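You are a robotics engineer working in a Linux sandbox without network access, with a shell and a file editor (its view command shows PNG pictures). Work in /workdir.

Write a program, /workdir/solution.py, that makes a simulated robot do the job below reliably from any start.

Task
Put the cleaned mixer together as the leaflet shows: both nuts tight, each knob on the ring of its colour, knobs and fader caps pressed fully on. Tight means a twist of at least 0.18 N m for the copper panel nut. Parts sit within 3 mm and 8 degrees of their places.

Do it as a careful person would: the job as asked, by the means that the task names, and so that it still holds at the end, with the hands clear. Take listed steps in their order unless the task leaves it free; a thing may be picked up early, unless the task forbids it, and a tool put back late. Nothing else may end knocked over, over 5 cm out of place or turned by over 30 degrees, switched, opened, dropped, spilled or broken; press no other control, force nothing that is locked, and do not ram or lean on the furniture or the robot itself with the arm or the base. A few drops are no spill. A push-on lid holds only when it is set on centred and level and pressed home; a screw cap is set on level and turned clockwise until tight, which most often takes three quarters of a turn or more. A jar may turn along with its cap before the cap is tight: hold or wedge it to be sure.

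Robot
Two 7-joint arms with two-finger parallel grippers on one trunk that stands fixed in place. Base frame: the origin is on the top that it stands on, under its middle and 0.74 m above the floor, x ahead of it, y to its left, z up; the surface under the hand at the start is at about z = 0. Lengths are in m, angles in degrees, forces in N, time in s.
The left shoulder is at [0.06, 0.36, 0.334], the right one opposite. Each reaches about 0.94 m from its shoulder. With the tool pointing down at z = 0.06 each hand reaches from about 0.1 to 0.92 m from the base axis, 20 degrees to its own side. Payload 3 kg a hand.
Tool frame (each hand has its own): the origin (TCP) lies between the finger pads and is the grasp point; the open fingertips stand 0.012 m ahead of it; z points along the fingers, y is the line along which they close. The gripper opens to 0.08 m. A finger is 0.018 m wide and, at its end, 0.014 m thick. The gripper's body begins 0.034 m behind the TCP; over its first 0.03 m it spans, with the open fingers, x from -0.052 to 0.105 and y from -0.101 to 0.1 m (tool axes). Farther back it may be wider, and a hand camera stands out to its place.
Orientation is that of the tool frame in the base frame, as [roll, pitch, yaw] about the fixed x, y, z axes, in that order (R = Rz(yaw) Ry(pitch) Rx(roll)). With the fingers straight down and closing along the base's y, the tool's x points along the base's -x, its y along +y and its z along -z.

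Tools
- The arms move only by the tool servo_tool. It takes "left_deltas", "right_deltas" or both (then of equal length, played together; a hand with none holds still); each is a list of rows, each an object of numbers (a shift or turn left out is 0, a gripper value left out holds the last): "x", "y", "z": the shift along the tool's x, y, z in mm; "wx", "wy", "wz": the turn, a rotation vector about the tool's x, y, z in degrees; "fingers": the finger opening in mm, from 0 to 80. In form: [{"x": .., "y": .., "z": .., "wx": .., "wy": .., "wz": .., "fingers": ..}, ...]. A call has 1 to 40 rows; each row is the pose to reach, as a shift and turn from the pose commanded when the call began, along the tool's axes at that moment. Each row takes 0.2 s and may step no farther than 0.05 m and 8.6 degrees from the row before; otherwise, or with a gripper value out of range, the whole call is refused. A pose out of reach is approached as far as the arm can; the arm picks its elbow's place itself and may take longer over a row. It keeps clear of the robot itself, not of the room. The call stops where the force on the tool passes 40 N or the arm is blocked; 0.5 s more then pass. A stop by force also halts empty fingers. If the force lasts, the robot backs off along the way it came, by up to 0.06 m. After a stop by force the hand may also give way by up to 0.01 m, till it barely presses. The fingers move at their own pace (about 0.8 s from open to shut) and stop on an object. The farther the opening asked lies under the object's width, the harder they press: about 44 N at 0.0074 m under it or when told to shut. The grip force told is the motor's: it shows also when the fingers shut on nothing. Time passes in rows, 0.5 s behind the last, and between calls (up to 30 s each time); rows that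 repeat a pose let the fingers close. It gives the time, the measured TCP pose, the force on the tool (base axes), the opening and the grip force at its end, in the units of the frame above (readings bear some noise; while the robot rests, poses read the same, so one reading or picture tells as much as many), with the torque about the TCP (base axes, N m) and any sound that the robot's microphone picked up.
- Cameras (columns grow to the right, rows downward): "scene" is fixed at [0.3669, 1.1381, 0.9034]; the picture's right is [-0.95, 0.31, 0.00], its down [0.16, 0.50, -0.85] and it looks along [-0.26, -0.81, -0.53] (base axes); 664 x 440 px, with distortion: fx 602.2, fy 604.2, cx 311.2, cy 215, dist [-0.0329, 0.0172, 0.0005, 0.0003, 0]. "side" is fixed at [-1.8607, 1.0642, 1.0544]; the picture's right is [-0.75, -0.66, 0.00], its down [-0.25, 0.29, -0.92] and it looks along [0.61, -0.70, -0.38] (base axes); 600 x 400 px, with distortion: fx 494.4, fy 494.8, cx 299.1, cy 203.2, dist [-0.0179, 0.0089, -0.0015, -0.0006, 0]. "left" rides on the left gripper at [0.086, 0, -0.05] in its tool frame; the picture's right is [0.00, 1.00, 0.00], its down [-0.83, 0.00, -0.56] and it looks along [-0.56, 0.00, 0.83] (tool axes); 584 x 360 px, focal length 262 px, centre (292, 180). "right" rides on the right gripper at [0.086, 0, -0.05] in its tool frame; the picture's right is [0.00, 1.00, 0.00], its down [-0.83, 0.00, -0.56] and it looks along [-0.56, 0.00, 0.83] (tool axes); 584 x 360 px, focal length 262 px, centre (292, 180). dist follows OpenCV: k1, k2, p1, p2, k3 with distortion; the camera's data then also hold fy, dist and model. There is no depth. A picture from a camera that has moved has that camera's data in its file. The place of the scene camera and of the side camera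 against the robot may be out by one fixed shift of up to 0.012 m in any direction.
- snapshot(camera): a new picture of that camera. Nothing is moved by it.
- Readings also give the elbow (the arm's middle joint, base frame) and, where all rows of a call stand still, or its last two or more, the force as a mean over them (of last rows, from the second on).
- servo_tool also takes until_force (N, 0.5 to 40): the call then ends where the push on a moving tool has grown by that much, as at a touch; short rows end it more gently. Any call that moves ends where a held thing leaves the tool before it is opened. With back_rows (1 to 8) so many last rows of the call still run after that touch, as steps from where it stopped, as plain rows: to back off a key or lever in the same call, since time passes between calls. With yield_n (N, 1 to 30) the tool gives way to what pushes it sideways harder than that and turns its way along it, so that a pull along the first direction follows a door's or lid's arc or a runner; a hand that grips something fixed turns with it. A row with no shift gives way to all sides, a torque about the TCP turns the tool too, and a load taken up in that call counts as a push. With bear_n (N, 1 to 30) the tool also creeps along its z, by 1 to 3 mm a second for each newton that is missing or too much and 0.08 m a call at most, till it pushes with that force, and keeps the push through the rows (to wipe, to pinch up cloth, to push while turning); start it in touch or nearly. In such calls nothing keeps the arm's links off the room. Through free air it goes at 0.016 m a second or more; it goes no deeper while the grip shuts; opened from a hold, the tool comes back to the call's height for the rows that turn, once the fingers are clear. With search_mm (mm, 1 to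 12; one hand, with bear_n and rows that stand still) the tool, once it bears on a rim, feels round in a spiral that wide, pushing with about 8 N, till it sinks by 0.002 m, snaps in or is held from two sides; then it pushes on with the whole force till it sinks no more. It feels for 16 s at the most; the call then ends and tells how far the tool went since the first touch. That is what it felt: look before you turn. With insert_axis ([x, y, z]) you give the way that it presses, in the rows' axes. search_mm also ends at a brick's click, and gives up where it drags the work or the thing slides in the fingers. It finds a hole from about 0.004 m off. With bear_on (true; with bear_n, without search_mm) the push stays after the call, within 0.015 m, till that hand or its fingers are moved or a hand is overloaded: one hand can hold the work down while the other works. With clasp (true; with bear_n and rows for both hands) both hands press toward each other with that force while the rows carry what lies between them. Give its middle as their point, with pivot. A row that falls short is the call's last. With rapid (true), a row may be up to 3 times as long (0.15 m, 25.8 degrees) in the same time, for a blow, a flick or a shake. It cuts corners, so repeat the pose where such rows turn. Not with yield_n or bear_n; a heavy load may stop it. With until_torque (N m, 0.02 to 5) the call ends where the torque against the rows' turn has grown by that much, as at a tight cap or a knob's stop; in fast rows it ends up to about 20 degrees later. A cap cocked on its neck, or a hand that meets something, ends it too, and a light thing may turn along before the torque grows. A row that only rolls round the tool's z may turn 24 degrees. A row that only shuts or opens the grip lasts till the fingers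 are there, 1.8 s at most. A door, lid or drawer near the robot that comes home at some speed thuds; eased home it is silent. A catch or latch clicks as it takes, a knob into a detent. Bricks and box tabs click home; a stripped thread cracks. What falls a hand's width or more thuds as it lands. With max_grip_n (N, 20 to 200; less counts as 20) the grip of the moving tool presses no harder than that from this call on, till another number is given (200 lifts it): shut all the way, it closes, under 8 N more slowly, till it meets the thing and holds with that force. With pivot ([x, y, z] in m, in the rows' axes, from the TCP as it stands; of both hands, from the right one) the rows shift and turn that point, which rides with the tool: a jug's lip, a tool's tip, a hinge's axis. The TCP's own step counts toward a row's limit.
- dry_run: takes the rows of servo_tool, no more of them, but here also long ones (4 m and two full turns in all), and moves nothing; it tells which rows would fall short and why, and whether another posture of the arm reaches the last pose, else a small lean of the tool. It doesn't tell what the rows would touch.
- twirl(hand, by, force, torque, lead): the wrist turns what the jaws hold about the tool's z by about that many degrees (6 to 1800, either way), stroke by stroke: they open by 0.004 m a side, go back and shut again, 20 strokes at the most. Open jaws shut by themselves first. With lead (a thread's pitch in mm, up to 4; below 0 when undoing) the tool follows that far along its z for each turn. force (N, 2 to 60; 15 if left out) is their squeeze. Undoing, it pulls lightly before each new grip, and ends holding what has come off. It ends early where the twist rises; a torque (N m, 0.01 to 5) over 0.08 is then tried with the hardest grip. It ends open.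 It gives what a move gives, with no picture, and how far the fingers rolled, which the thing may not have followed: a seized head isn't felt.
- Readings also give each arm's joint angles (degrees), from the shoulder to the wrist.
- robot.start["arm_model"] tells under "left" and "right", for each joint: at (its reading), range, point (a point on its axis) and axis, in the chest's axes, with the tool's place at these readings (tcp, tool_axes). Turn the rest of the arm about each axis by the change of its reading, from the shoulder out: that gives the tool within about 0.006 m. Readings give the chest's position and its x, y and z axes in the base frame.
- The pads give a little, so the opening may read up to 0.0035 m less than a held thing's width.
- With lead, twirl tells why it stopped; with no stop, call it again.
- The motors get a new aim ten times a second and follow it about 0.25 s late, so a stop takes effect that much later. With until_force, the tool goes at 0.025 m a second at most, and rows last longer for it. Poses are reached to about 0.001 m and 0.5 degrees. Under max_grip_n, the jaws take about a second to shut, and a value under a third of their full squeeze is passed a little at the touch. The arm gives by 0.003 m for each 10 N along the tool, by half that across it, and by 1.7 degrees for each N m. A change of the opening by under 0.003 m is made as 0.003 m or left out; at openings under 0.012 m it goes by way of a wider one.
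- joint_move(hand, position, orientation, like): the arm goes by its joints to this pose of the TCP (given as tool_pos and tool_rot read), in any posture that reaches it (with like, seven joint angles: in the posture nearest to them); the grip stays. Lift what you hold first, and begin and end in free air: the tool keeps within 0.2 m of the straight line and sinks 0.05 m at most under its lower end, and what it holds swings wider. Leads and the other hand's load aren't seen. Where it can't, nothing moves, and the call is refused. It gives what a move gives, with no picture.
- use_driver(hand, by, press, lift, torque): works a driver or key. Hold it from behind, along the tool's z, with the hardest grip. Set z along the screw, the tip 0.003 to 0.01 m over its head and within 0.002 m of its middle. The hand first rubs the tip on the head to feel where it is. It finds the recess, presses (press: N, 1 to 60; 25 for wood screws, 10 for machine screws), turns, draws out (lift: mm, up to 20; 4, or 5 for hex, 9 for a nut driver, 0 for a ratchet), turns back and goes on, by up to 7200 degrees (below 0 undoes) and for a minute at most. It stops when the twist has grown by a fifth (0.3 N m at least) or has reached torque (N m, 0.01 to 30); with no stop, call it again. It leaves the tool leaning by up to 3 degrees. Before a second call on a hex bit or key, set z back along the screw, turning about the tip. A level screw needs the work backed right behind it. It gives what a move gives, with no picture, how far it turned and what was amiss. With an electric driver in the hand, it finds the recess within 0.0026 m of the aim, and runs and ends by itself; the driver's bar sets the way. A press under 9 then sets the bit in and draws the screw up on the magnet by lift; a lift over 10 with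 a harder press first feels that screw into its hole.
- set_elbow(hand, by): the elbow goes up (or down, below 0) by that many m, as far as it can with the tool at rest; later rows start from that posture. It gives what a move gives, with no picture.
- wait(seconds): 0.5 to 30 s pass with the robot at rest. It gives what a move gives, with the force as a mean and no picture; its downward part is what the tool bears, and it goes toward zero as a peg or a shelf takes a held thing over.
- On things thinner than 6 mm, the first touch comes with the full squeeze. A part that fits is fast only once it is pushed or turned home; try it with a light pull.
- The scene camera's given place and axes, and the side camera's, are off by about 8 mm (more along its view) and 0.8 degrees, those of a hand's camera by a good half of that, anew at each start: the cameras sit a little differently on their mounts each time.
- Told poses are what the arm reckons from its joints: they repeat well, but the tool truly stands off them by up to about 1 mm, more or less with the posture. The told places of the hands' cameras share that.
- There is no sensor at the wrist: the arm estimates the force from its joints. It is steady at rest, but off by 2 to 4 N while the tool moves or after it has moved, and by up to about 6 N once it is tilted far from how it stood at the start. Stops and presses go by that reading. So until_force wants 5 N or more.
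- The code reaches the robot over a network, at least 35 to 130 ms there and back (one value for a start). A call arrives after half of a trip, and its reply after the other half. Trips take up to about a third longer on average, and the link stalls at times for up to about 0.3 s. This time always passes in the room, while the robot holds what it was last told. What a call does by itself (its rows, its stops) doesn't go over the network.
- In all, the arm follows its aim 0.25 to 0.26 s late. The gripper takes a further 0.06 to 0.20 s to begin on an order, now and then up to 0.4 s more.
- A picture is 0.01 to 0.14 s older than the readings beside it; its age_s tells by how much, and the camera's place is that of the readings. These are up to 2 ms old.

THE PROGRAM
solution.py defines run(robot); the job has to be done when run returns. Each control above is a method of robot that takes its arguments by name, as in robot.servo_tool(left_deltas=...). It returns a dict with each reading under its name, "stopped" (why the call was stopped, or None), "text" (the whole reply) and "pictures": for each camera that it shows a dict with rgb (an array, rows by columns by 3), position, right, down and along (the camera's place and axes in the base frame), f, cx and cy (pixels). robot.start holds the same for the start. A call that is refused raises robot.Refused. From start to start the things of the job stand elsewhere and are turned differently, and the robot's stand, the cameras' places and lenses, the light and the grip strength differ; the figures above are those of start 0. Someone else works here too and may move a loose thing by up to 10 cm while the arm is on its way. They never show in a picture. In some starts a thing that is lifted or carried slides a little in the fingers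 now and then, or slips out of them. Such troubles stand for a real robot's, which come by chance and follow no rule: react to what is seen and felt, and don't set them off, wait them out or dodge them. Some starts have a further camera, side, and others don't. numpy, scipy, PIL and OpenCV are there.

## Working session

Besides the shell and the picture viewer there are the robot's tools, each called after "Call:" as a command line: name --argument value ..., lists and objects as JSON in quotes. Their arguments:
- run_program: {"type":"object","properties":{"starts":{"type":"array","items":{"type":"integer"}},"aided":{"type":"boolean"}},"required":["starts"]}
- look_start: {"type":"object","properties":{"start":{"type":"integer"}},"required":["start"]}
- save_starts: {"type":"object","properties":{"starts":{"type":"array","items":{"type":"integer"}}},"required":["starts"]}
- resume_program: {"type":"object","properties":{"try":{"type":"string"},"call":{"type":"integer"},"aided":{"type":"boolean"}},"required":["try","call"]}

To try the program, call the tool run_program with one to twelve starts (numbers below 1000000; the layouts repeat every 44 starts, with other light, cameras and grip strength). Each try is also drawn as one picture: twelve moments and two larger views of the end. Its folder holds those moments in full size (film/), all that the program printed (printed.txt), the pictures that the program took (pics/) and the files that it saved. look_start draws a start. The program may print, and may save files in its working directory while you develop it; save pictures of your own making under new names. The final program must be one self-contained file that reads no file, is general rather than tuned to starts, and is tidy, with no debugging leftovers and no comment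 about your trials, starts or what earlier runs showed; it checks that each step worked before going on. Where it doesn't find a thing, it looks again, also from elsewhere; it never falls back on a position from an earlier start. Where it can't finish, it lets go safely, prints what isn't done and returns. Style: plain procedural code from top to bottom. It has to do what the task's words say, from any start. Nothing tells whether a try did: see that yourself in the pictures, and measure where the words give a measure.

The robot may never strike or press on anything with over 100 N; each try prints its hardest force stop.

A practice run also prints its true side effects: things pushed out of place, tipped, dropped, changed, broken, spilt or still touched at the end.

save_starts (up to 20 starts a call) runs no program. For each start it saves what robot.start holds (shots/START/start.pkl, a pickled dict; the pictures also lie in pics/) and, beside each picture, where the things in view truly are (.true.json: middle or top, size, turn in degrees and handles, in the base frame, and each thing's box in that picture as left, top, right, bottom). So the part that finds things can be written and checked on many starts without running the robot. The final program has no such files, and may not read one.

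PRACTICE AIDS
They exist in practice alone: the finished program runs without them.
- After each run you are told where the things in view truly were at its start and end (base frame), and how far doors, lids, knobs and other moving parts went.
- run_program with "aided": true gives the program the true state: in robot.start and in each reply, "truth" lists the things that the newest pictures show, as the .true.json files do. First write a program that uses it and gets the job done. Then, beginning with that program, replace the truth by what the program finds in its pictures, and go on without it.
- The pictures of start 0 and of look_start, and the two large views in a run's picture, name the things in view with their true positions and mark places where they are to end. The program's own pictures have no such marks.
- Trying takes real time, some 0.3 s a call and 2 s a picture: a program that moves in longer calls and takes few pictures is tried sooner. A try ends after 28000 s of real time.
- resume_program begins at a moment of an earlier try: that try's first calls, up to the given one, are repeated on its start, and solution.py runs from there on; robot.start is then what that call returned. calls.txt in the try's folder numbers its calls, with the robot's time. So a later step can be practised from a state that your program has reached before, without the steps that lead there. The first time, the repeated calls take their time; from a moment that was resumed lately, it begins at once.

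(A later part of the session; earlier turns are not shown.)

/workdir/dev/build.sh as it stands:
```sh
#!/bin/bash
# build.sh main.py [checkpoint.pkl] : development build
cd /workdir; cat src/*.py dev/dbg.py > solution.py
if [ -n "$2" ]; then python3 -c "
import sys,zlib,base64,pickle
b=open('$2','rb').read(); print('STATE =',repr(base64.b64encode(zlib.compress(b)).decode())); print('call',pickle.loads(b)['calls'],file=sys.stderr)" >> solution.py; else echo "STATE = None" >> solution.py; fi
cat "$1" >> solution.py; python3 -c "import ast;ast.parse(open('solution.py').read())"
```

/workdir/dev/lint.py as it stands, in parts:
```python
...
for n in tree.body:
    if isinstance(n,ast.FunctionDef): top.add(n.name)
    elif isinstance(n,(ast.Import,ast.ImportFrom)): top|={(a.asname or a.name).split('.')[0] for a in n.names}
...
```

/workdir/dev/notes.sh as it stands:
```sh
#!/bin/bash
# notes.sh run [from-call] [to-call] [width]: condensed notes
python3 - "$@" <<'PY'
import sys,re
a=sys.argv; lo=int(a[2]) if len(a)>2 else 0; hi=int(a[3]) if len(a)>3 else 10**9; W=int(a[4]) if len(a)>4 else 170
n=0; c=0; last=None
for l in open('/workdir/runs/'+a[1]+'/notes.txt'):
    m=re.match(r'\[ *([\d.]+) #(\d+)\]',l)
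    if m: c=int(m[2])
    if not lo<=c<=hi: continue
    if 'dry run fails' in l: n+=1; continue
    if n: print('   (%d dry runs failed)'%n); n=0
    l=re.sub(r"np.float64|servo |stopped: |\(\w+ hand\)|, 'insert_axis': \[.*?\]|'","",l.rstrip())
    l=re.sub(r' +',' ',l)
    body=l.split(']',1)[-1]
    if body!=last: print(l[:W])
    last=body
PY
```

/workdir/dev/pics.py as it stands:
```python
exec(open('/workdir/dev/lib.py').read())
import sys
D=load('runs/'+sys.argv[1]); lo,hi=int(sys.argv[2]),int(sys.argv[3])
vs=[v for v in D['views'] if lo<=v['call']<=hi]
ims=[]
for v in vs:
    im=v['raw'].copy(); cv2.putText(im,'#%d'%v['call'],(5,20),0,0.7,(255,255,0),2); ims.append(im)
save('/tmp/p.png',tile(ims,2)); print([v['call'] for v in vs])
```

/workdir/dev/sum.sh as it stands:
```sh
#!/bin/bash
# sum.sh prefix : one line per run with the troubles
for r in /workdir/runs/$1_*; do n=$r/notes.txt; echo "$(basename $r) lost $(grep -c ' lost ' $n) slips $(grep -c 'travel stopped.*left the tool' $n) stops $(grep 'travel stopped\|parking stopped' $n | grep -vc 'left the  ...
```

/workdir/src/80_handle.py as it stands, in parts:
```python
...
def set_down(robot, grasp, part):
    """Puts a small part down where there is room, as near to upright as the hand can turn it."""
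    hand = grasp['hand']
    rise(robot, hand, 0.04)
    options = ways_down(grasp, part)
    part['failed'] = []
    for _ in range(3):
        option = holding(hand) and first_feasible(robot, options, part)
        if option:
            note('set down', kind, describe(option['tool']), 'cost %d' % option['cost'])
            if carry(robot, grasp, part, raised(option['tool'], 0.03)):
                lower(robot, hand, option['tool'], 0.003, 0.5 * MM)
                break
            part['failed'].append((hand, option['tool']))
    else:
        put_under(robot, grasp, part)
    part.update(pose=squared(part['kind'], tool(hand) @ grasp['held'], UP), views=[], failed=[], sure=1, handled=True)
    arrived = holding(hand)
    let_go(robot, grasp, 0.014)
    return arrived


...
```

Call:
run_program --starts '[45,47,48,51,53,54,55,56,59,60,64,65]'

```text
start 45: the program ran to its end; ended at 891 s after 387 calls; force stops 0; side effects: none; picture: runs/036_start45/film.png
truly, at the start (base frame, m): channel card middle [0.42, -0.17, 0.031], turned -90.0 degrees; channel card middle [0.475, -0.277, 0.031], turned 78.0 degrees; channel card middle [0.362, -0.39, 0.031], turned 46.0 degrees; mixer panel middle [0.41, 0.26, 0.04], turned -90.0 degrees; copper panel nut middle [0.27, -0.019, 0.019], turned 57.0 degrees; copper panel nut middle [0.222, 0.229, 0.019], turned 175.0 degrees; blue knob middle [0.216, -0.124, 0.021], turned 58.0 degrees; white knob middle [0.18, 0.239, 0.009], turned 35.0 degrees; fader cap middle [0.195, -0.194, 0.012], turned -48.0 degrees; blue knob middle [0.191, 0.174, 0.009], turned -24.0 degrees; white knob middle [0.296, 0.321, 0.021], turned 36.0 degrees; fader cap middle [0.19, -0.015, 0.007], turned 12.0 degrees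; blue knob middle [0.241, 0.162, 0.021], turned 87.0 degrees; white knob middle [0.23, 0.045, 0.021], turned 0.0 degrees; fader cap middle [0.217, -0.357, 0.02], turned 28.0 degrees; mixer leaflet middle [0.642, 0.012, 0.133], turned -89.0 degrees
truly, at the end (base frame, m): channel card middle [0.416, 0.056, 0.049], turned -91.0 degrees; channel card middle [0.415, 0.001, 0.049], turned -91.0 degrees; channel card middle [0.415, -0.054, 0.049], turned -91.0 degrees; mixer panel middle [0.415, 0.0, 0.068], turned -91.0 degrees; copper panel nut middle [0.48, -0.092, 0.062], turned 35.0 degrees; copper panel nut middle [0.482, 0.09, 0.062], turned 98.0 degrees; blue knob middle [0.453, -0.054, 0.065], turned 148.0 degrees; white knob middle [0.419, 0.056, 0.065], turned -101.0 degrees; fader cap middle [0.191, -0.198, 0.008], turned -64.0 degrees; blue knob middle [0.454, 0.056, 0.065], turned 168.0 degrees; white knob middle [0.418, 0.001, 0.065], turned 5.0 degrees; fader cap middle [0.19, -0.015, 0.007], turned 12.0 degrees; blue knob middle [0.453, 0.001, 0.065], turned 72.0 degrees; white knob middle [0.418, -0.054, 0.065], turned -16.0 degrees; fader cap middle [0.217, -0.357, 0.02], turned 28.0 degrees; work shorts middle [0.228, -0.82, 0.003], its own corners (two of the hem, then the upper outer ends) [[-0.01, -0.503, 0.006], [-0.01, -1.137, 0.006], [0.47, -1.018, 0.007], [0.469, -0.625, 0.011]], the middle of its top edge [0.47, -0.82, 0.002], 100% lying open
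Not done: the work broke off with 12 of 15 parts fitted: NameError("name 'kind' is not defined")

start 47: the program ran to its end; ended at 984 s after 420 calls; force stops 0; side effects: none; picture: runs/036_start47/film.png
truly, at the start (base frame, m): channel card middle [0.42, -0.17, 0.031], turned -90.0 degrees; channel card middle [0.398, -0.258, 0.031], turned 85.0 degrees; channel card middle [0.364, -0.375, 0.031], turned 81.0 degrees; mixer panel middle [0.41, 0.26, 0.04], turned -90.0 degrees; copper panel nut middle [0.242, -0.01, 0.019], turned 162.0 degrees; copper panel nut middle [0.181, 0.219, 0.007], turned 116.0 degrees; blue knob middle [0.276, -0.154, 0.021], turned 179.0 degrees; white knob middle [0.24, 0.063, 0.021], turned -166.0 degrees; fader cap middle [0.212, -0.276, 0.02], turned -29.0 degrees; blue knob middle [0.259, -0.071, 0.021], turned -74.0 degrees; white knob middle [0.221, 0.303, 0.021], turned 118.0 degrees; fader cap middle [0.269, -0.302, 0.02], turned -166.0 degrees; blue knob middle [0.174, -0.109, 0.009], turned -97.0 degrees; white knob middle [0.178, -0.047, 0.009], turned -150.0 degrees; fader cap middle [0.195, -0.174, 0.007], turned 103.0 degrees; mixer leaflet middle [0.635, -0.034, 0.133], turned -89.0 degrees
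truly, at the end (base frame, m): channel card middle [0.416, 0.056, 0.049], turned -91.0 degrees; channel card middle [0.415, 0.0, 0.049], turned -91.0 degrees; channel card middle [0.414, -0.055, 0.049], turned -91.0 degrees; mixer panel middle [0.415, 0.001, 0.068], turned -91.0 degrees; copper panel nut middle [0.48, -0.091, 0.062], turned 132.0 degrees; copper panel nut middle [0.482, 0.091, 0.062], turned -4.0 degrees; fader cap middle [0.375, 0.001, 0.064], turned 88.0 degrees; fader cap middle [0.195, -0.174, 0.007], turned 173.0 degrees; work shorts middle [0.228, -0.82, 0.003], its own corners (two of the hem, then the upper outer ends) [[-0.01, -0.503, 0.006], [-0.01, -1.137, 0.006], [0.47, -1.018, 0.007], [0.469, -0.625, 0.011]], the middle of its top edge [0.47, -0.82, 0.002], 100% lying open
Not done: the work broke off with 14 of 15 parts fitted: NameError("name 'kind' is not defined")

start 48: the program ran to its end; ended at 788 s after 355 calls; force stops 0; side effects: none; picture: runs/036_start48/film.png
truly, at the start (base frame, m): channel card middle [0.44, -0.173, 0.031], turned -84.0 degrees; channel card middle [0.413, -0.257, 0.031], turned -85.0 degrees; channel card middle [0.47, -0.328, 0.031], turned 93.0 degrees; mixer panel middle [0.41, 0.26, 0.04], turned -90.0 degrees; copper panel nut middle [0.284, 0.301, 0.019], turned 59.0 degrees; copper panel nut middle [0.288, 0.149, 0.019], turned -2.0 degrees; blue knob middle [0.224, -0.237, 0.021], turned 175.0 degrees; white knob middle [0.306, 0.088, 0.021], turned -54.0 degrees; fader cap middle [0.182, -0.168, 0.008], turned -96.0 degrees; blue knob middle [0.195, 0.082, 0.009], turned -10.0 degrees; white knob middle [0.191, -0.029, 0.009], turned 139.0 degrees; fader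 cap middle [0.178, -0.075, 0.008], turned -44.0 degrees; blue knob middle [0.212, 0.011, 0.021], turned -18.0 degrees; white knob middle [0.26, 0.045, 0.021], turned 63.0 degrees; fader cap middle [0.226, -0.277, 0.02], turned 58.0 degrees; mixer leaflet middle [0.646, -0.058, 0.133], turned -89.0 degrees
truly, at the end (base frame, m): channel card middle [0.416, 0.055, 0.049], turned -90.0 degrees; channel card middle [0.415, 0.001, 0.049], turned -91.0 degrees; channel card middle [0.415, -0.055, 0.049], turned -90.0 degrees; mixer panel middle [0.415, 0.001, 0.068], turned -91.0 degrees; copper panel nut middle [0.482, 0.091, 0.062], turned 44.0 degrees; copper panel nut middle [0.48, -0.091, 0.062], turned -64.0 degrees; blue knob middle [0.454, 0.055, 0.065], turned -73.0 degrees; white knob middle [0.418, 0.001, 0.065], turned -59.0 degrees; fader cap middle [0.182, -0.168, 0.008], turned -96.0 degrees; blue knob middle [0.453, 0.0, 0.065], turned -11.0 degrees; white knob middle [0.191, -0.028, 0.009], turned 138.0 degrees; fader cap middle [0.178, -0.075, 0.008], turned -44.0 degrees; blue knob middle [0.453, -0.056, 0.065], turned -29.0 degrees; white knob middle [0.418, -0.055, 0.065], turned 68.0 degrees; fader cap middle [0.226, -0.277, 0.02], turned 58.0 degrees; door lever middle [0.664, 0.762, 0.281], turned to -0.0 degrees (shut 0.0, open 40.0)
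truly, parts that move: door lever turns from 0 (shut) to 40 (open) degrees: -0 at the start, -0 to -0 on the way, -0 at the end
Not done: the work broke off with 11 of 15 parts fitted: NameError("name 'kind' is not defined")

start 51: the program ran to its end; ended at 880 s after 382 calls; force stops 0; side effects: none; picture: runs/036_start51/film.png
truly, at the start (base frame, m): channel card middle [0.42, -0.27, 0.031], turned -90.0 degrees; channel card middle [0.501, -0.468, 0.031], turned -160.0 degrees; channel card middle [0.364, -0.493, 0.031], turned 52.0 degrees; mixer panel middle [0.41, 0.16, 0.04], turned -90.0 degrees; copper panel nut middle [0.193, 0.042, 0.007], turned 107.0 degrees; copper panel nut middle [0.195, 0.147, 0.007], turned -79.0 degrees; blue knob middle [0.24, -0.363, 0.021], turned -158.0 degrees; white knob middle [0.166, -0.083, 0.009], turned -40.0 degrees; fader cap middle [0.271, -0.45, 0.02], turned -180.0 degrees; blue knob middle [0.234, -0.212, 0.021], turned 150.0 degrees; white knob middle [0.191, -0.106, 0.009], turned 17.0 degrees; fader cap middle [0.221, -0.461, 0.02], turned -77.0 degrees; blue knob middle [0.266, 0.081, 0.021], turned 120.0 degrees; white knob middle [0.173, -0.212, 0.009], turned 130.0 degrees; fader cap middle [0.265, -0.124, 0.02], turned -16.0 degrees; mixer leaflet middle [0.641, -0.1, 0.133], turned -90.0 degrees
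truly, at the end (base frame, m): channel card middle [0.418, -0.045, 0.049], turned -91.0 degrees; channel card middle [0.417, -0.1, 0.049], turned -91.0 degrees; channel card middle [0.415, -0.155, 0.049], turned -91.0 degrees; mixer panel middle [0.417, -0.1, 0.068], turned -91.0 degrees; copper panel nut middle [0.481, -0.192, 0.062], turned 135.0 degrees; white knob middle [0.418, -0.155, 0.065], turned -21.0 degrees; blue knob middle [0.455, -0.101, 0.065], turned -117.0 degrees; white knob middle [0.42, -0.1, 0.065], turned 23.0 degrees; blue knob middle [0.453, -0.156, 0.065], turned 105.0 degrees; fader cap middle [0.375, -0.154, 0.064], turned -92.0 degrees; door lever middle [0.664, 0.662, 0.281], turned to -0.0 degrees (shut 0.0, open 40.0); work shorts middle [0.228, -0.92, 0.003], its own corners (two of the hem, then the upper outer ends) [[-0.01, -0.603, 0.006], [-0.009, -1.237, 0.006], [0.47, -1.118, 0.007], [0.469, -0.725, 0.011]], the middle of its top edge [0.47, -0.92, 0.002], 100% lying open; door middle [0.664, 0.95, 0.259], turned to 0.0 degrees (shut 0.0, open 100.0)
truly, parts that move: door lever turns from 0 (shut) to 40 (open) degrees: -0 at the start, -0 to -0 on the way, -0 at the end; door turns from 0 (shut) to 100 (open) degrees: 0 at the start, 0 to 0 on the way, 0 at the end
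Not done: the work broke off with 13 of 15 parts fitted: NameError("name 'kind' is not defined")

start 53: the program ran to its end; ended at 987 s after 427 calls; force stops 0; side effects: none; picture: runs/036_start53/film.png
truly, at the start (base frame, m): channel card middle [0.42, -0.17, 0.031], turned -90.0 degrees; channel card middle [0.42, -0.245, 0.031], turned 90.0 degrees; channel card middle [0.442, -0.41, 0.03], turned 4.0 degrees; mixer panel middle [0.41, 0.26, 0.04], turned -90.0 degrees; copper panel nut middle [0.245, -0.124, 0.019], turned -12.0 degrees; copper panel nut middle [0.268, 0.085, 0.019], turned -97.0 degrees; blue knob middle [0.278, 0.012, 0.021], turned 88.0 degrees; white knob middle [0.264, 0.179, 0.021], turned 98.0 degrees; fader cap middle [0.244, -0.018, 0.02], turned -65.0 degrees; blue knob middle [0.261, -0.308, 0.021], turned 38.0 degrees; white knob middle [0.244, 0.138, 0.021], turned -166.0 degrees; fader cap middle [0.179, -0.265, 0.008], turned -111.0 degrees; blue knob middle [0.275, 0.326, 0.021], turned 146.0 degrees; white knob middle [0.192, 0.068, 0.009], turned -177.0 degrees; fader cap middle [0.26, -0.379, 0.02], turned -60.0 degrees; mixer leaflet middle [0.64, 0.002, 0.133], turned -92.0 degrees
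truly, at the end (base frame, m): channel card middle [0.417, 0.056, 0.049], turned -90.0 degrees; channel card middle [0.417, 0.0, 0.049], turned -90.0 degrees; channel card middle [0.416, -0.055, 0.049], turned -91.0 degrees; mixer panel middle [0.416, 0.0, 0.068], turned -90.0 degrees; copper panel nut middle [0.482, 0.091, 0.062], turned 106.0 degrees; copper panel nut middle [0.482, -0.091, 0.062], turned -142.0 degrees; blue knob middle [0.454, -0.055, 0.065], turned 79.0 degrees; white knob middle [0.42, 0.056, 0.065], turned 68.0 degrees; fader cap middle [0.376, -0.054, 0.064], turned -90.0 degrees; blue knob middle [0.455, 0.056, 0.065], turned 157.0 degrees; white knob middle [0.42, 0.0, 0.065], turned 106.0 degrees; fader cap middle [0.179, -0.265, 0.008], turned -94.0 degrees; blue knob middle [0.455, 0.0, 0.065], turned 22.0 degrees; white knob middle [0.419, -0.055, 0.065], turned -166.0 degrees; fader cap middle [0.377, 0.001, 0.064], turned 90.0 degrees; door lever middle [0.664, 0.761, 0.281], turned to -0.0 degrees (shut 0.0, open 40.0)
truly, parts that move: door lever turns from 0 (shut) to 40 (open) degrees: -0 at the start, -0 to -0 on the way, -0 at the end
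Not done: the work broke off with 14 of 15 parts fitted: NameError("name 'kind' is not defined")

start 54: the program ran to its end; ended at 922 s after 422 calls; force stops 0; side effects: none; picture: runs/036_start54/film.png
truly, at the start (base frame, m): channel card middle [0.42, -0.27, 0.031], turned -90.0 degrees; channel card middle [0.42, -0.345, 0.031], turned 90.0 degrees; channel card middle [0.356, -0.493, 0.031], turned 142.0 degrees; mixer panel middle [0.41, 0.16, 0.04], turned -90.0 degrees; copper panel nut middle [0.172, 0.031, 0.007], turned -173.0 degrees; copper panel nut middle [0.169, 0.101, 0.007], turned 165.0 degrees; blue knob middle [0.168, -0.037, 0.009], turned -120.0 degrees; white knob middle [0.299, 0.08, 0.021], turned -164.0 degrees; fader cap middle [0.263, -0.466, 0.02], turned 58.0 degrees; blue knob middle [0.284, -0.332, 0.021], turned 176.0 degrees; white knob middle [0.282, -0.105, 0.021], turned -178.0 degrees; fader cap middle [0.201, -0.092, 0.014], turned 52.0 degrees; blue knob middle [0.212, 0.235, 0.021], turned -164.0 degrees; white knob middle [0.215, -0.262, 0.021], turned 41.0 degrees; fader cap middle [0.232, -0.374, 0.02], turned -144.0 degrees; mixer leaflet middle [0.649, -0.069, 0.133], turned -90.0 degrees
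truly, at the end (base frame, m): channel card middle [0.417, -0.045, 0.049], turned -91.0 degrees; channel card middle [0.416, -0.099, 0.049], turned -91.0 degrees; channel card middle [0.415, -0.154, 0.049], turned -91.0 degrees; mixer panel middle [0.416, -0.1, 0.068], turned -91.0 degrees; copper panel nut middle [0.48, -0.192, 0.062], turned 137.0 degrees; copper panel nut middle [0.482, -0.01, 0.062], turned 136.0 degrees; blue knob middle [0.453, -0.155, 0.065], turned -155.0 degrees; white knob middle [0.418, -0.154, 0.065], turned 160.0 degrees; fader cap middle [0.264, -0.466, 0.02], turned 58.0 degrees; blue knob middle [0.454, -0.1, 0.065], turned -100.0 degrees; white knob middle [0.419, -0.099, 0.065], turned 158.0 degrees; fader cap middle [0.192, -0.106, 0.007], turned -122.0 degrees; blue knob middle [0.455, -0.045, 0.065], turned 91.0 degrees; white knob middle [0.42, -0.045, 0.065], turned 158.0 degrees; fader cap middle [0.232, -0.374, 0.02], turned -144.0 degrees; door lever middle [0.664, 0.661, 0.281], turned to -0.0 degrees (shut 0.0, open 40.0)
truly, parts that move: door lever turns from 0 (shut) to 40 (open) degrees: -0 at the start, -0 to -0 on the way, -0 at the end
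Not done: the work broke off with 12 of 15 parts fitted: NameError("name 'kind' is not defined")

start 55: the program ran to its end; ended at 729 s after 305 calls; force stops 0; side effects: none; picture: runs/036_start55/film.png
truly, at the start (base frame, m): channel card middle [0.382, -0.203, 0.031], turned 123.0 degrees; channel card middle [0.488, -0.305, 0.031], turned -1.0 degrees; channel card middle [0.373, -0.363, 0.031], turned -76.0 degrees; mixer panel middle [0.41, 0.26, 0.04], turned -90.0 degrees; copper panel nut middle [0.28, 0.127, 0.019], turned 39.0 degrees; copper panel nut middle [0.18, -0.024, 0.007], turned -2.0 degrees; blue knob middle [0.211, -0.304, 0.021], turned -132.0 degrees; white knob middle [0.301, 0.333, 0.021], turned 141.0 degrees; fader cap middle [0.239, -0.206, 0.02], turned -135.0 degrees; blue knob middle [0.295, -0.292, 0.021], turned -155.0 degrees; white knob middle [0.244, 0.278, 0.021], turned -98.0 degrees; fader cap middle [0.263, 0.083, 0.02], turned -119.0 degrees; blue knob middle [0.199, -0.191, 0.009], turned -105.0 degrees; white knob middle [0.247, -0.09, 0.021], turned -90.0 degrees; fader cap middle [0.197, -0.265, 0.008], turned 35.0 degrees; mixer leaflet middle [0.644, 0.043, 0.133], turned -88.0 degrees
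truly, at the end (base frame, m): channel card middle [0.416, 0.055, 0.049], turned -90.0 degrees; channel card middle [0.415, 0.0, 0.049], turned -91.0 degrees; channel card middle [0.415, -0.056, 0.049], turned -91.0 degrees; mixer panel middle [0.415, 0.0, 0.068], turned -91.0 degrees; copper panel nut middle [0.48, -0.092, 0.062], turned 39.0 degrees; copper panel nut middle [0.482, 0.09, 0.061], turned -131.0 degrees; blue knob middle [0.211, -0.304, 0.021], turned -131.0 degrees; fader cap middle [0.239, -0.206, 0.02], turned -135.0 degrees; blue knob middle [0.453, -0.056, 0.065], turned -66.0 degrees; white knob middle [0.244, 0.278, 0.021], turned -98.0 degrees; blue knob middle [0.199, -0.191, 0.009], turned -105.0 degrees; white knob middle [0.247, -0.09, 0.021], turned -90.0 degrees; fader cap middle [0.197, -0.265, 0.008], turned 35.0 degrees; work shorts middle [0.228, -0.82, 0.003], its own corners (two of the hem, then the upper outer ends) [[-0.01, -0.503, 0.006], [-0.009, -1.137, 0.006], [0.47, -1.018, 0.007], [0.469, -0.625, 0.011]], the middle of its top edge [0.47, -0.82, 0.002], 100% lying open
Not done: the work broke off with 7 of 15 parts fitted: NameError("name 'kind' is not defined")

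start 56: the program ran to its end; ended at 791 s after 349 calls; force stops 0; side effects: none; picture: runs/036_start56/film.png
truly, at the start (base frame, m): channel card middle [0.42, -0.17, 0.031], turned -90.0 degrees; channel card middle [0.42, -0.245, 0.031], turned 90.0 degrees; channel card middle [0.47, -0.391, 0.031], turned 146.0 degrees; mixer panel middle [0.41, 0.26, 0.04], turned -90.0 degrees; copper panel nut middle [0.215, 0.32, 0.019], turned -75.0 degrees; copper panel nut middle [0.224, 0.259, 0.019], turned -117.0 degrees; blue knob middle [0.17, -0.113, 0.009], turned 55.0 degrees; white knob middle [0.195, 0.071, 0.009], turned -36.0 degrees; fader cap middle [0.256, 0.013, 0.02], turned 41.0 degrees; blue knob middle [0.241, 0.102, 0.021], turned 43.0 degrees; white knob middle [0.172, -0.013, 0.009], turned 0.0 degrees; fader cap middle [0.224, -0.112, 0.02], turned -13.0 degrees; blue knob middle [0.238, -0.054, 0.021], turned -47.0 degrees; white knob middle [0.242, -0.204, 0.021], turned -113.0 degrees; fader cap middle [0.182, -0.233, 0.008], turned -90.0 degrees; mixer leaflet middle [0.639, -0.028, 0.133], turned -92.0 degrees
truly, at the end (base frame, m): 
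Not done: the work broke off with 11 of 15 parts fitted: NameError("name 'kind' is not defined")

start 59: the program ran to its end; ended at 484 s after 220 calls; force stops 0; side effects: none; picture: runs/036_start59/film.png
truly, at the start (base frame, m): channel card middle [0.42, -0.27, 0.031], turned -90.0 degrees; channel card middle [0.465, -0.496, 0.031], turned 71.0 degrees; channel card middle [0.513, -0.404, 0.031], turned -99.0 degrees; mixer panel middle [0.41, 0.16, 0.04], turned -90.0 degrees; copper panel nut middle [0.19, 0.183, 0.012], turned 106.0 degrees; copper panel nut middle [0.185, -0.121, 0.007], turned -99.0 degrees; blue knob middle [0.289, -0.427, 0.021], turned 37.0 degrees; white knob middle [0.169, -0.161, 0.009], turned -155.0 degrees; fader cap middle [0.193, -0.275, 0.008], turned 165.0 degrees; blue knob middle [0.196, 0.131, 0.009], turned 35.0 degrees; white knob middle [0.294, 0.169, 0.021], turned 132.0 degrees; fader cap middle [0.227, -0.266, 0.02], turned -35.0 degrees; blue knob middle [0.2, -0.181, 0.009], turned 177.0 degrees; white knob middle [0.271, 0.064, 0.021], turned 87.0 degrees; fader cap middle [0.242, -0.352, 0.02], turned 145.0 degrees; mixer leaflet middle [0.646, -0.088, 0.133], turned -90.0 degrees
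truly, at the end (base frame, m): channel card middle [0.415, -0.044, 0.049], turned -90.0 degrees; channel card middle [0.415, -0.155, 0.049], turned -90.0 degrees; channel card middle [0.415, -0.1, 0.049], turned -90.0 degrees; mixer panel middle [0.415, -0.1, 0.068], turned -90.0 degrees; copper panel nut middle [0.19, 0.183, 0.012], turned 105.0 degrees; copper panel nut middle [0.481, -0.191, 0.062], turned 91.0 degrees; white knob middle [0.294, 0.169, 0.021], turned 132.0 degrees; work shorts middle [0.228, -0.92, 0.003], its own corners (two of the hem, then the upper outer ends) [[-0.01, -0.603, 0.006], [-0.01, -1.237, 0.006], [0.47, -1.118, 0.007], [0.469, -0.725, 0.011]], the middle of its top edge [0.47, -0.92, 0.002], 100% lying open
Not done: the work broke off with 5 of 15 parts fitted: NameError("name 'kind' is not defined")

start 60: the program ran to its end; ended at 772 s after 342 calls; force stops 0; side effects: none; picture: runs/036_start60/film.png
truly, at the start (base frame, m): channel card middle [0.42, -0.17, 0.031], turned -90.0 degrees; channel card middle [0.42, -0.245, 0.031], turned 90.0 degrees; channel card middle [0.435, -0.339, 0.031], turned 88.0 degrees; mixer panel middle [0.41, 0.26, 0.04], turned -90.0 degrees; copper panel nut middle [0.228, 0.183, 0.019], turned -47.0 degrees; copper panel nut middle [0.219, 0.318, 0.019], turned 140.0 degrees; blue knob middle [0.286, -0.307, 0.021], turned 51.0 degrees; white knob middle [0.237, 0.114, 0.021], turned -149.0 degrees; fader cap middle [0.235, -0.37, 0.02], turned -44.0 degrees; blue knob middle [0.299, -0.196, 0.021], turned -157.0 degrees; white knob middle [0.201, -0.075, 0.009], turned 64.0 degrees; fader cap middle [0.216, -0.248, 0.02], turned -90.0 degrees; blue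 knob middle [0.166, 0.137, 0.009], turned 65.0 degrees; white knob middle [0.235, -0.045, 0.021], turned 123.0 degrees; fader cap middle [0.188, -0.194, 0.007], turned 25.0 degrees; mixer leaflet middle [0.643, 0.076, 0.133], turned -91.0 degrees
truly, at the end (base frame, m): channel card middle [0.416, 0.054, 0.049], turned -91.0 degrees; channel card middle [0.415, 0.0, 0.049], turned -91.0 degrees; channel card middle [0.414, -0.056, 0.049], turned -91.0 degrees; mixer panel middle [0.415, 0.0, 0.068], turned -91.0 degrees; copper panel nut middle [0.482, 0.09, 0.062], turned -52.0 degrees; copper panel nut middle [0.48, -0.092, 0.062], turned 3.0 degrees; blue knob middle [0.452, -0.057, 0.065], turned -67.0 degrees; white knob middle [0.201, -0.075, 0.009], turned 64.0 degrees; fader cap middle [0.216, -0.248, 0.02], turned -90.0 degrees; fader cap middle [0.188, -0.194, 0.007], turned 25.0 degrees; work shorts middle [0.228, -0.82, 0.003], its own corners (two of the hem, then the upper outer ends) [[-0.01, -0.503, 0.006], [-0.01, -1.137, 0.006], [0.47, -1.018, 0.007], [0.469, -0.625, 0.011]], the middle of its top edge [0.47, -0.82, 0.002], 100% lying open
Not done: the work broke off with 10 of 15 parts fitted: NameError("name 'kind' is not defined")

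start 64: the program ran to its end; ended at 516 s after 253 calls; force stops 0; side effects: none; picture: runs/036_start64/film.png
truly, at the start (base frame, m): channel card middle [0.42, -0.17, 0.031], turned -90.0 degrees; channel card middle [0.452, -0.28, 0.031], turned 89.0 degrees; channel card middle [0.395, -0.388, 0.031], turned -123.0 degrees; mixer panel middle [0.41, 0.26, 0.04], turned -90.0 degrees; copper panel nut middle [0.248, 0.163, 0.019], turned 27.0 degrees; copper panel nut middle [0.226, 0.092, 0.019], turned 12.0 degrees; blue knob middle [0.243, -0.145, 0.021], turned 114.0 degrees; white knob middle [0.215, 0.03, 0.021], turned 173.0 degrees; fader cap middle [0.292, -0.101, 0.02], turned -16.0 degrees; blue knob middle [0.285, -0.199, 0.021], turned 109.0 degrees; white knob middle [0.272, 0.233, 0.021], turned 176.0 degrees; fader cap middle [0.246, -0.183, 0.02], turned -24.0 degrees; blue knob middle [0.182, -0.004, 0.008], turned 88.0 degrees; white knob middle [0.199, -0.337, 0.009], turned 164.0 degrees; fader cap middle [0.243, -0.37, 0.02], turned -42.0 degrees; mixer leaflet middle [0.645, 0.014, 0.133], turned -90.0 degrees
truly, at the end (base frame, m): channel card middle [0.415, 0.056, 0.049], turned -90.0 degrees; channel card middle [0.415, 0.0, 0.049], turned -90.0 degrees; channel card middle [0.414, -0.055, 0.049], turned -90.0 degrees; mixer panel middle [0.414, 0.0, 0.068], turned -90.0 degrees; copper panel nut middle [0.279, 0.142, 0.019], turned 89.0 degrees; copper panel nut middle [0.48, -0.091, 0.062], turned -38.0 degrees; blue knob middle [0.243, -0.145, 0.021], turned 114.0 degrees; white knob middle [0.215, 0.03, 0.021], turned 173.0 degrees; fader cap middle [0.292, -0.101, 0.02], turned -16.0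 degrees; blue knob middle [0.285, -0.199, 0.021], turned 109.0 degrees; white knob middle [0.272, 0.233, 0.021], turned 176.0 degrees; fader cap middle [0.246, -0.183, 0.02], turned -24.0 degrees; blue knob middle [0.182, -0.004, 0.008], turned 88.0 degrees; white knob middle [0.199, -0.337, 0.009], turned 164.0 degrees; fader cap middle [0.243, -0.37, 0.02], turned -42.0 degrees; door lever middle [0.664, 0.761, 0.281], turned to -0.0 degrees (shut 0.0, open 40.0)
truly, parts that move: door lever turns from 0 (shut) to 40 (open) degrees: -0 at the start, -0 to -0 on the way, -0 at the end
Not done: the work broke off with 5 of 15 parts fitted: NameError("name 'kind' is not defined")

start 65: the program ran to its end; ended at 684 s after 293 calls; force stops 0; side effects: none; picture: runs/036_start65/film.png
truly, at the start (base frame, m): channel card middle [0.42, -0.17, 0.031], turned -90.0 degrees; channel card middle [0.42, -0.245, 0.031], turned 90.0 degrees; channel card middle [0.478, -0.392, 0.031], turned -176.0 degrees; mixer panel middle [0.41, 0.26, 0.04], turned -90.0 degrees; copper panel nut middle [0.226, 0.118, 0.019], turned 162.0 degrees; copper panel nut middle [0.248, 0.063, 0.019], turned 86.0 degrees; blue knob middle [0.171, -0.289, 0.009], turned 36.0 degrees; white knob middle [0.225, 0.213, 0.021], turned -179.0 degrees; fader cap middle [0.297, 0.116, 0.02], turned 129.0 degrees; blue knob middle [0.3, -0.084, 0.021], turned -104.0 degrees; white knob middle [0.212, -0.032, 0.021], turned -173.0 degrees; fader cap middle [0.186, -0.219, 0.007], turned -36.0 degrees; blue knob middle [0.277, 0.308, 0.021], turned -128.0 degrees; white knob middle [0.275, -0.329, 0.021], turned 68.0 degrees; fader cap middle [0.295, -0.377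, 0.02], turned -179.0 degrees; mixer leaflet middle [0.644, -0.014, 0.133], turned -91.0 degrees
truly, at the end (base frame, m): 
Not done: the work broke off with 8 of 15 parts fitted: NameError("name 'kind' is not defined")
```

```bash
cd /workdir && sed -i "s/note('set down', kind,/note('set down', part['kind'],/" src/80_handle.py && echo 'python3 dev/lint.py solution.py | grep UNDEFINED | grep -v "^load "; true' >> dev/build.sh && dev/build.sh dev/empty.py; dev/sum.sh 036 | cut -c1-130; for r in 45 47 54; do dev/notes.sh 036_start$r 0 9999 150 | grep -B7 -m1 Traceback | head -7; done
```

```text
begin UNDEFINED {'Proxy'}
036_start45 lost 1 slips 0 stops 0 nograsp 0 setdown 1 dry 0 jm 7 probes 0 tip 0 limit 0 leant 0 tight 6,6, END ['the work broke o
036_start47 lost 0 slips 0 stops 0 nograsp 0 setdown 1 dry 0 jm 8 probes 2 tip 0 limit 0 leant 0 tight 6,6, END ['the work broke o
036_start48 lost 0 slips 0 stops 0 nograsp 0 setdown 1 dry 0 jm 5 probes 0 tip 0 limit 0 leant 0 tight 6,6, END ['the work broke o
036_start51 lost 0 slips 0 stops 0 nograsp 0 setdown 1 dry 0 jm 3 probes 1 tip 0 limit 0 leant 0 tight 6,6, END ['the work broke o
036_start53 lost 1 slips 1 stops 0 nograsp 0 setdown 1 dry 0 jm 7 probes 1 tip 0 limit 0 leant 0 tight 6,6, END ['the work broke o
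036_start54 lost 0 slips 2 stops 0 nograsp 0 setdown 1 dry 0 jm 7 probes 0 tip 0 limit 0 leant 0 tight 6,6, END ['the work broke o
036_start55 lost 1 slips 0 stops 0 nograsp 0 setdown 1 dry 6 jm 6 probes 0 tip 0 limit 0 leant 0 tight 6,6, END ['the work broke o
036_start56 lost 0 slips 0 stops 0 nograsp 0 setdown 1 dry 0 jm 4 probes 0 tip 0 limit 0 leant 0 tight 6,6, END ['the work broke o
036_start59 lost 0 slips 0 stops 1 nograsp 0 setdown 1 dry 0 jm 4 probes 0 tip 0 limit 0 leant 0 tight 6, END ['the work broke off
036_start60 lost 0 slips 0 stops 0 nograsp 0 setdown 1 dry 0 jm 6 probes 0 tip 0 limit 0 leant 0 tight 6,6, END ['the work broke o
036_start64 lost 1 slips 1 stops 0 nograsp 0 setdown 1 dry 0 jm 0 probes 0 tip 0 limit 0 leant 0 tight 6, END ['the work broke off
036_start65 lost 0 slips 0 stops 0 nograsp 0 setdown 1 dry 0 jm 4 probes 1 tip 0 limit 0 leant 0 tight 6,6, END ['the work broke o
[ 850.4 #370] joint_move {hand: right, position: [0.36, -0.62, 0.28]} None pos [ 360.2 -620.3 279.5] F [-0.7, -0.1, 0.5] M [-0.14, -0.06, 0.11] w 0.02
[ 852.7 #371] joint_move {hand: left, position: [0.36, 0.62, 0.28]} None pos [360.2 620.3 280.2] F [-1.6, -1.3, -0.2] M [0.12, -0.08, -0.11] w 0.0241 
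[ 852.7 #372] grasp cap left (191 -197 15.0 yaw -165 pitch 0) move cost 145 open 34
[ 861.0 #375] agreement 0.79
[ 861.0 #375] inspect cap (191.7 -196.8 7.5 | yaw 40.8 tilt 0.0)
[ 861.0 #376] grasp cap left (188 -199 15.0 yaw -154 pitch 0) move cost 142 open 28
[ 873.7 #379] gripped 13.5 for 13.0 34.0 off [-0.01 -0.13 -0.1 ]
[ 931.4 #400] pressed to -0.4 [heard: snap]
[ 935.0 #402] CHECKPOINT step10
[ 935.0 #403] grasp cap left (198 -174 17.7 yaw -173 pitch -24) move cost 234 open 36
[ 946.1 #406] agreement 0.65
[ 946.1 #406] inspect cap (195.0 -174.1 7.0 | yaw -70.3 tilt 90.0)
[ 946.1 #407] grasp cap left (197 -174 16.3 yaw -175 pitch -15) move cost 230 open 36
[ 959.0 #410] gripped 25.0 for 21.0 22.9 off [-0.27 -0.2 -0.03]
[ 883.2 #404] CHECKPOINT step8
[ 895.1 #407] joint_move {hand: right, position: [0.36, -0.62, 0.28]} None pos [ 359.7 -619.8 279.6] F [0.5, 2.1, -0.4] M [-0.39, -0.01, 0.06] w 0.060
[ 895.1 #408] grasp cap right (267 -468 29.0 yaw -32 pitch 34) move cost 117 open 25
[ 898.3 #410] agreement 0.87
[ 898.3 #410] inspect cap (263.6 -465.8 19.5 | yaw -31.8 tilt 0.0)
[ 898.3 #411] grasp cap right (267 -468 29.0 yaw -32 pitch 34) move cost 117 open 25
[ 908.2 #414] gripped 13.8 for 13.0 24.9 off [-0.88 0.45 0.12]
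```

```bash
cd /workdir && sed -i 's/isinstance(n,ast.FunctionDef): top.add/isinstance(n,(ast.FunctionDef,ast.ClassDef)): top.add/' dev/lint.py; dev/notes.sh 036_start59 0 9999 260 | grep -B6 -A8 'travel stopped\|parking stopped'; python3 dev/pics.py 036_start47 400 410
```

```text
[ 415.2 #192] tight at round 6
[ 417.8 #194] CHECKPOINT step1
[ 431.7 #198] joint_move {hand: left, position: [0.36, 0.62, 0.28]} None pos [360.1 620.2 280.3] F [-1.8, -0.4, 1.2] M [-0.02, -0.05, 0.13] w 0.0352 q [-40.2, -22.5, -0.7, 150.3, -0.3, 52.3, -20.8]
[ 434.1 #199] joint_move {hand: left, position: [0.36, 0.62, 0.28]} None pos [360.3 620.2 279.9] F [-0.8, -2.2, 0.6] M [0.36, -0.07, 0.07] w 0.0352 q [17.3, -39.4, -55.8, 148.0, -36.4, 62.2, 7.7]
[ 434.1 #200] grasp nut right (188 183 23.1 yaw 17 pitch -24) move cost 152 open 35
[ 441.8 #202] text: right hand out of reach, approached as far as the arm can: row 13 (row 13: the arm would meet the robots body; short by 0.02 m and 1.0 degrees)
[ 441.8 #202] travel stopped right out of reach (217.9 81.3 105.5 | yaw -167.1 tilt 158.5) goal (187.8 182.8 83.1 | yaw -162.6 tilt 156.0)
[ 443.0 #204] grasp nut right (195 185 19.0 yaw 17 pitch 34) move cost 217 open 35
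[ 449.2 #206] agreement 0.92
[ 449.2 #206] inspect nut (190.1 183.4 11.7 | yaw -75.4 tilt 90.0)
[ 449.2 #207] grasp nut right (192 184 19.0 yaw 15 pitch 15) move cost 207 open 35
[ 460.1 #210] gripped 22.5 for 22.6 37.0 off [ 0.32 -0.12 -0.19]
[ 461.3 #212] Traceback (most recent call last):
 File "solution.py", line 1968, in run
 undone = assemble(robot)
[406]
```

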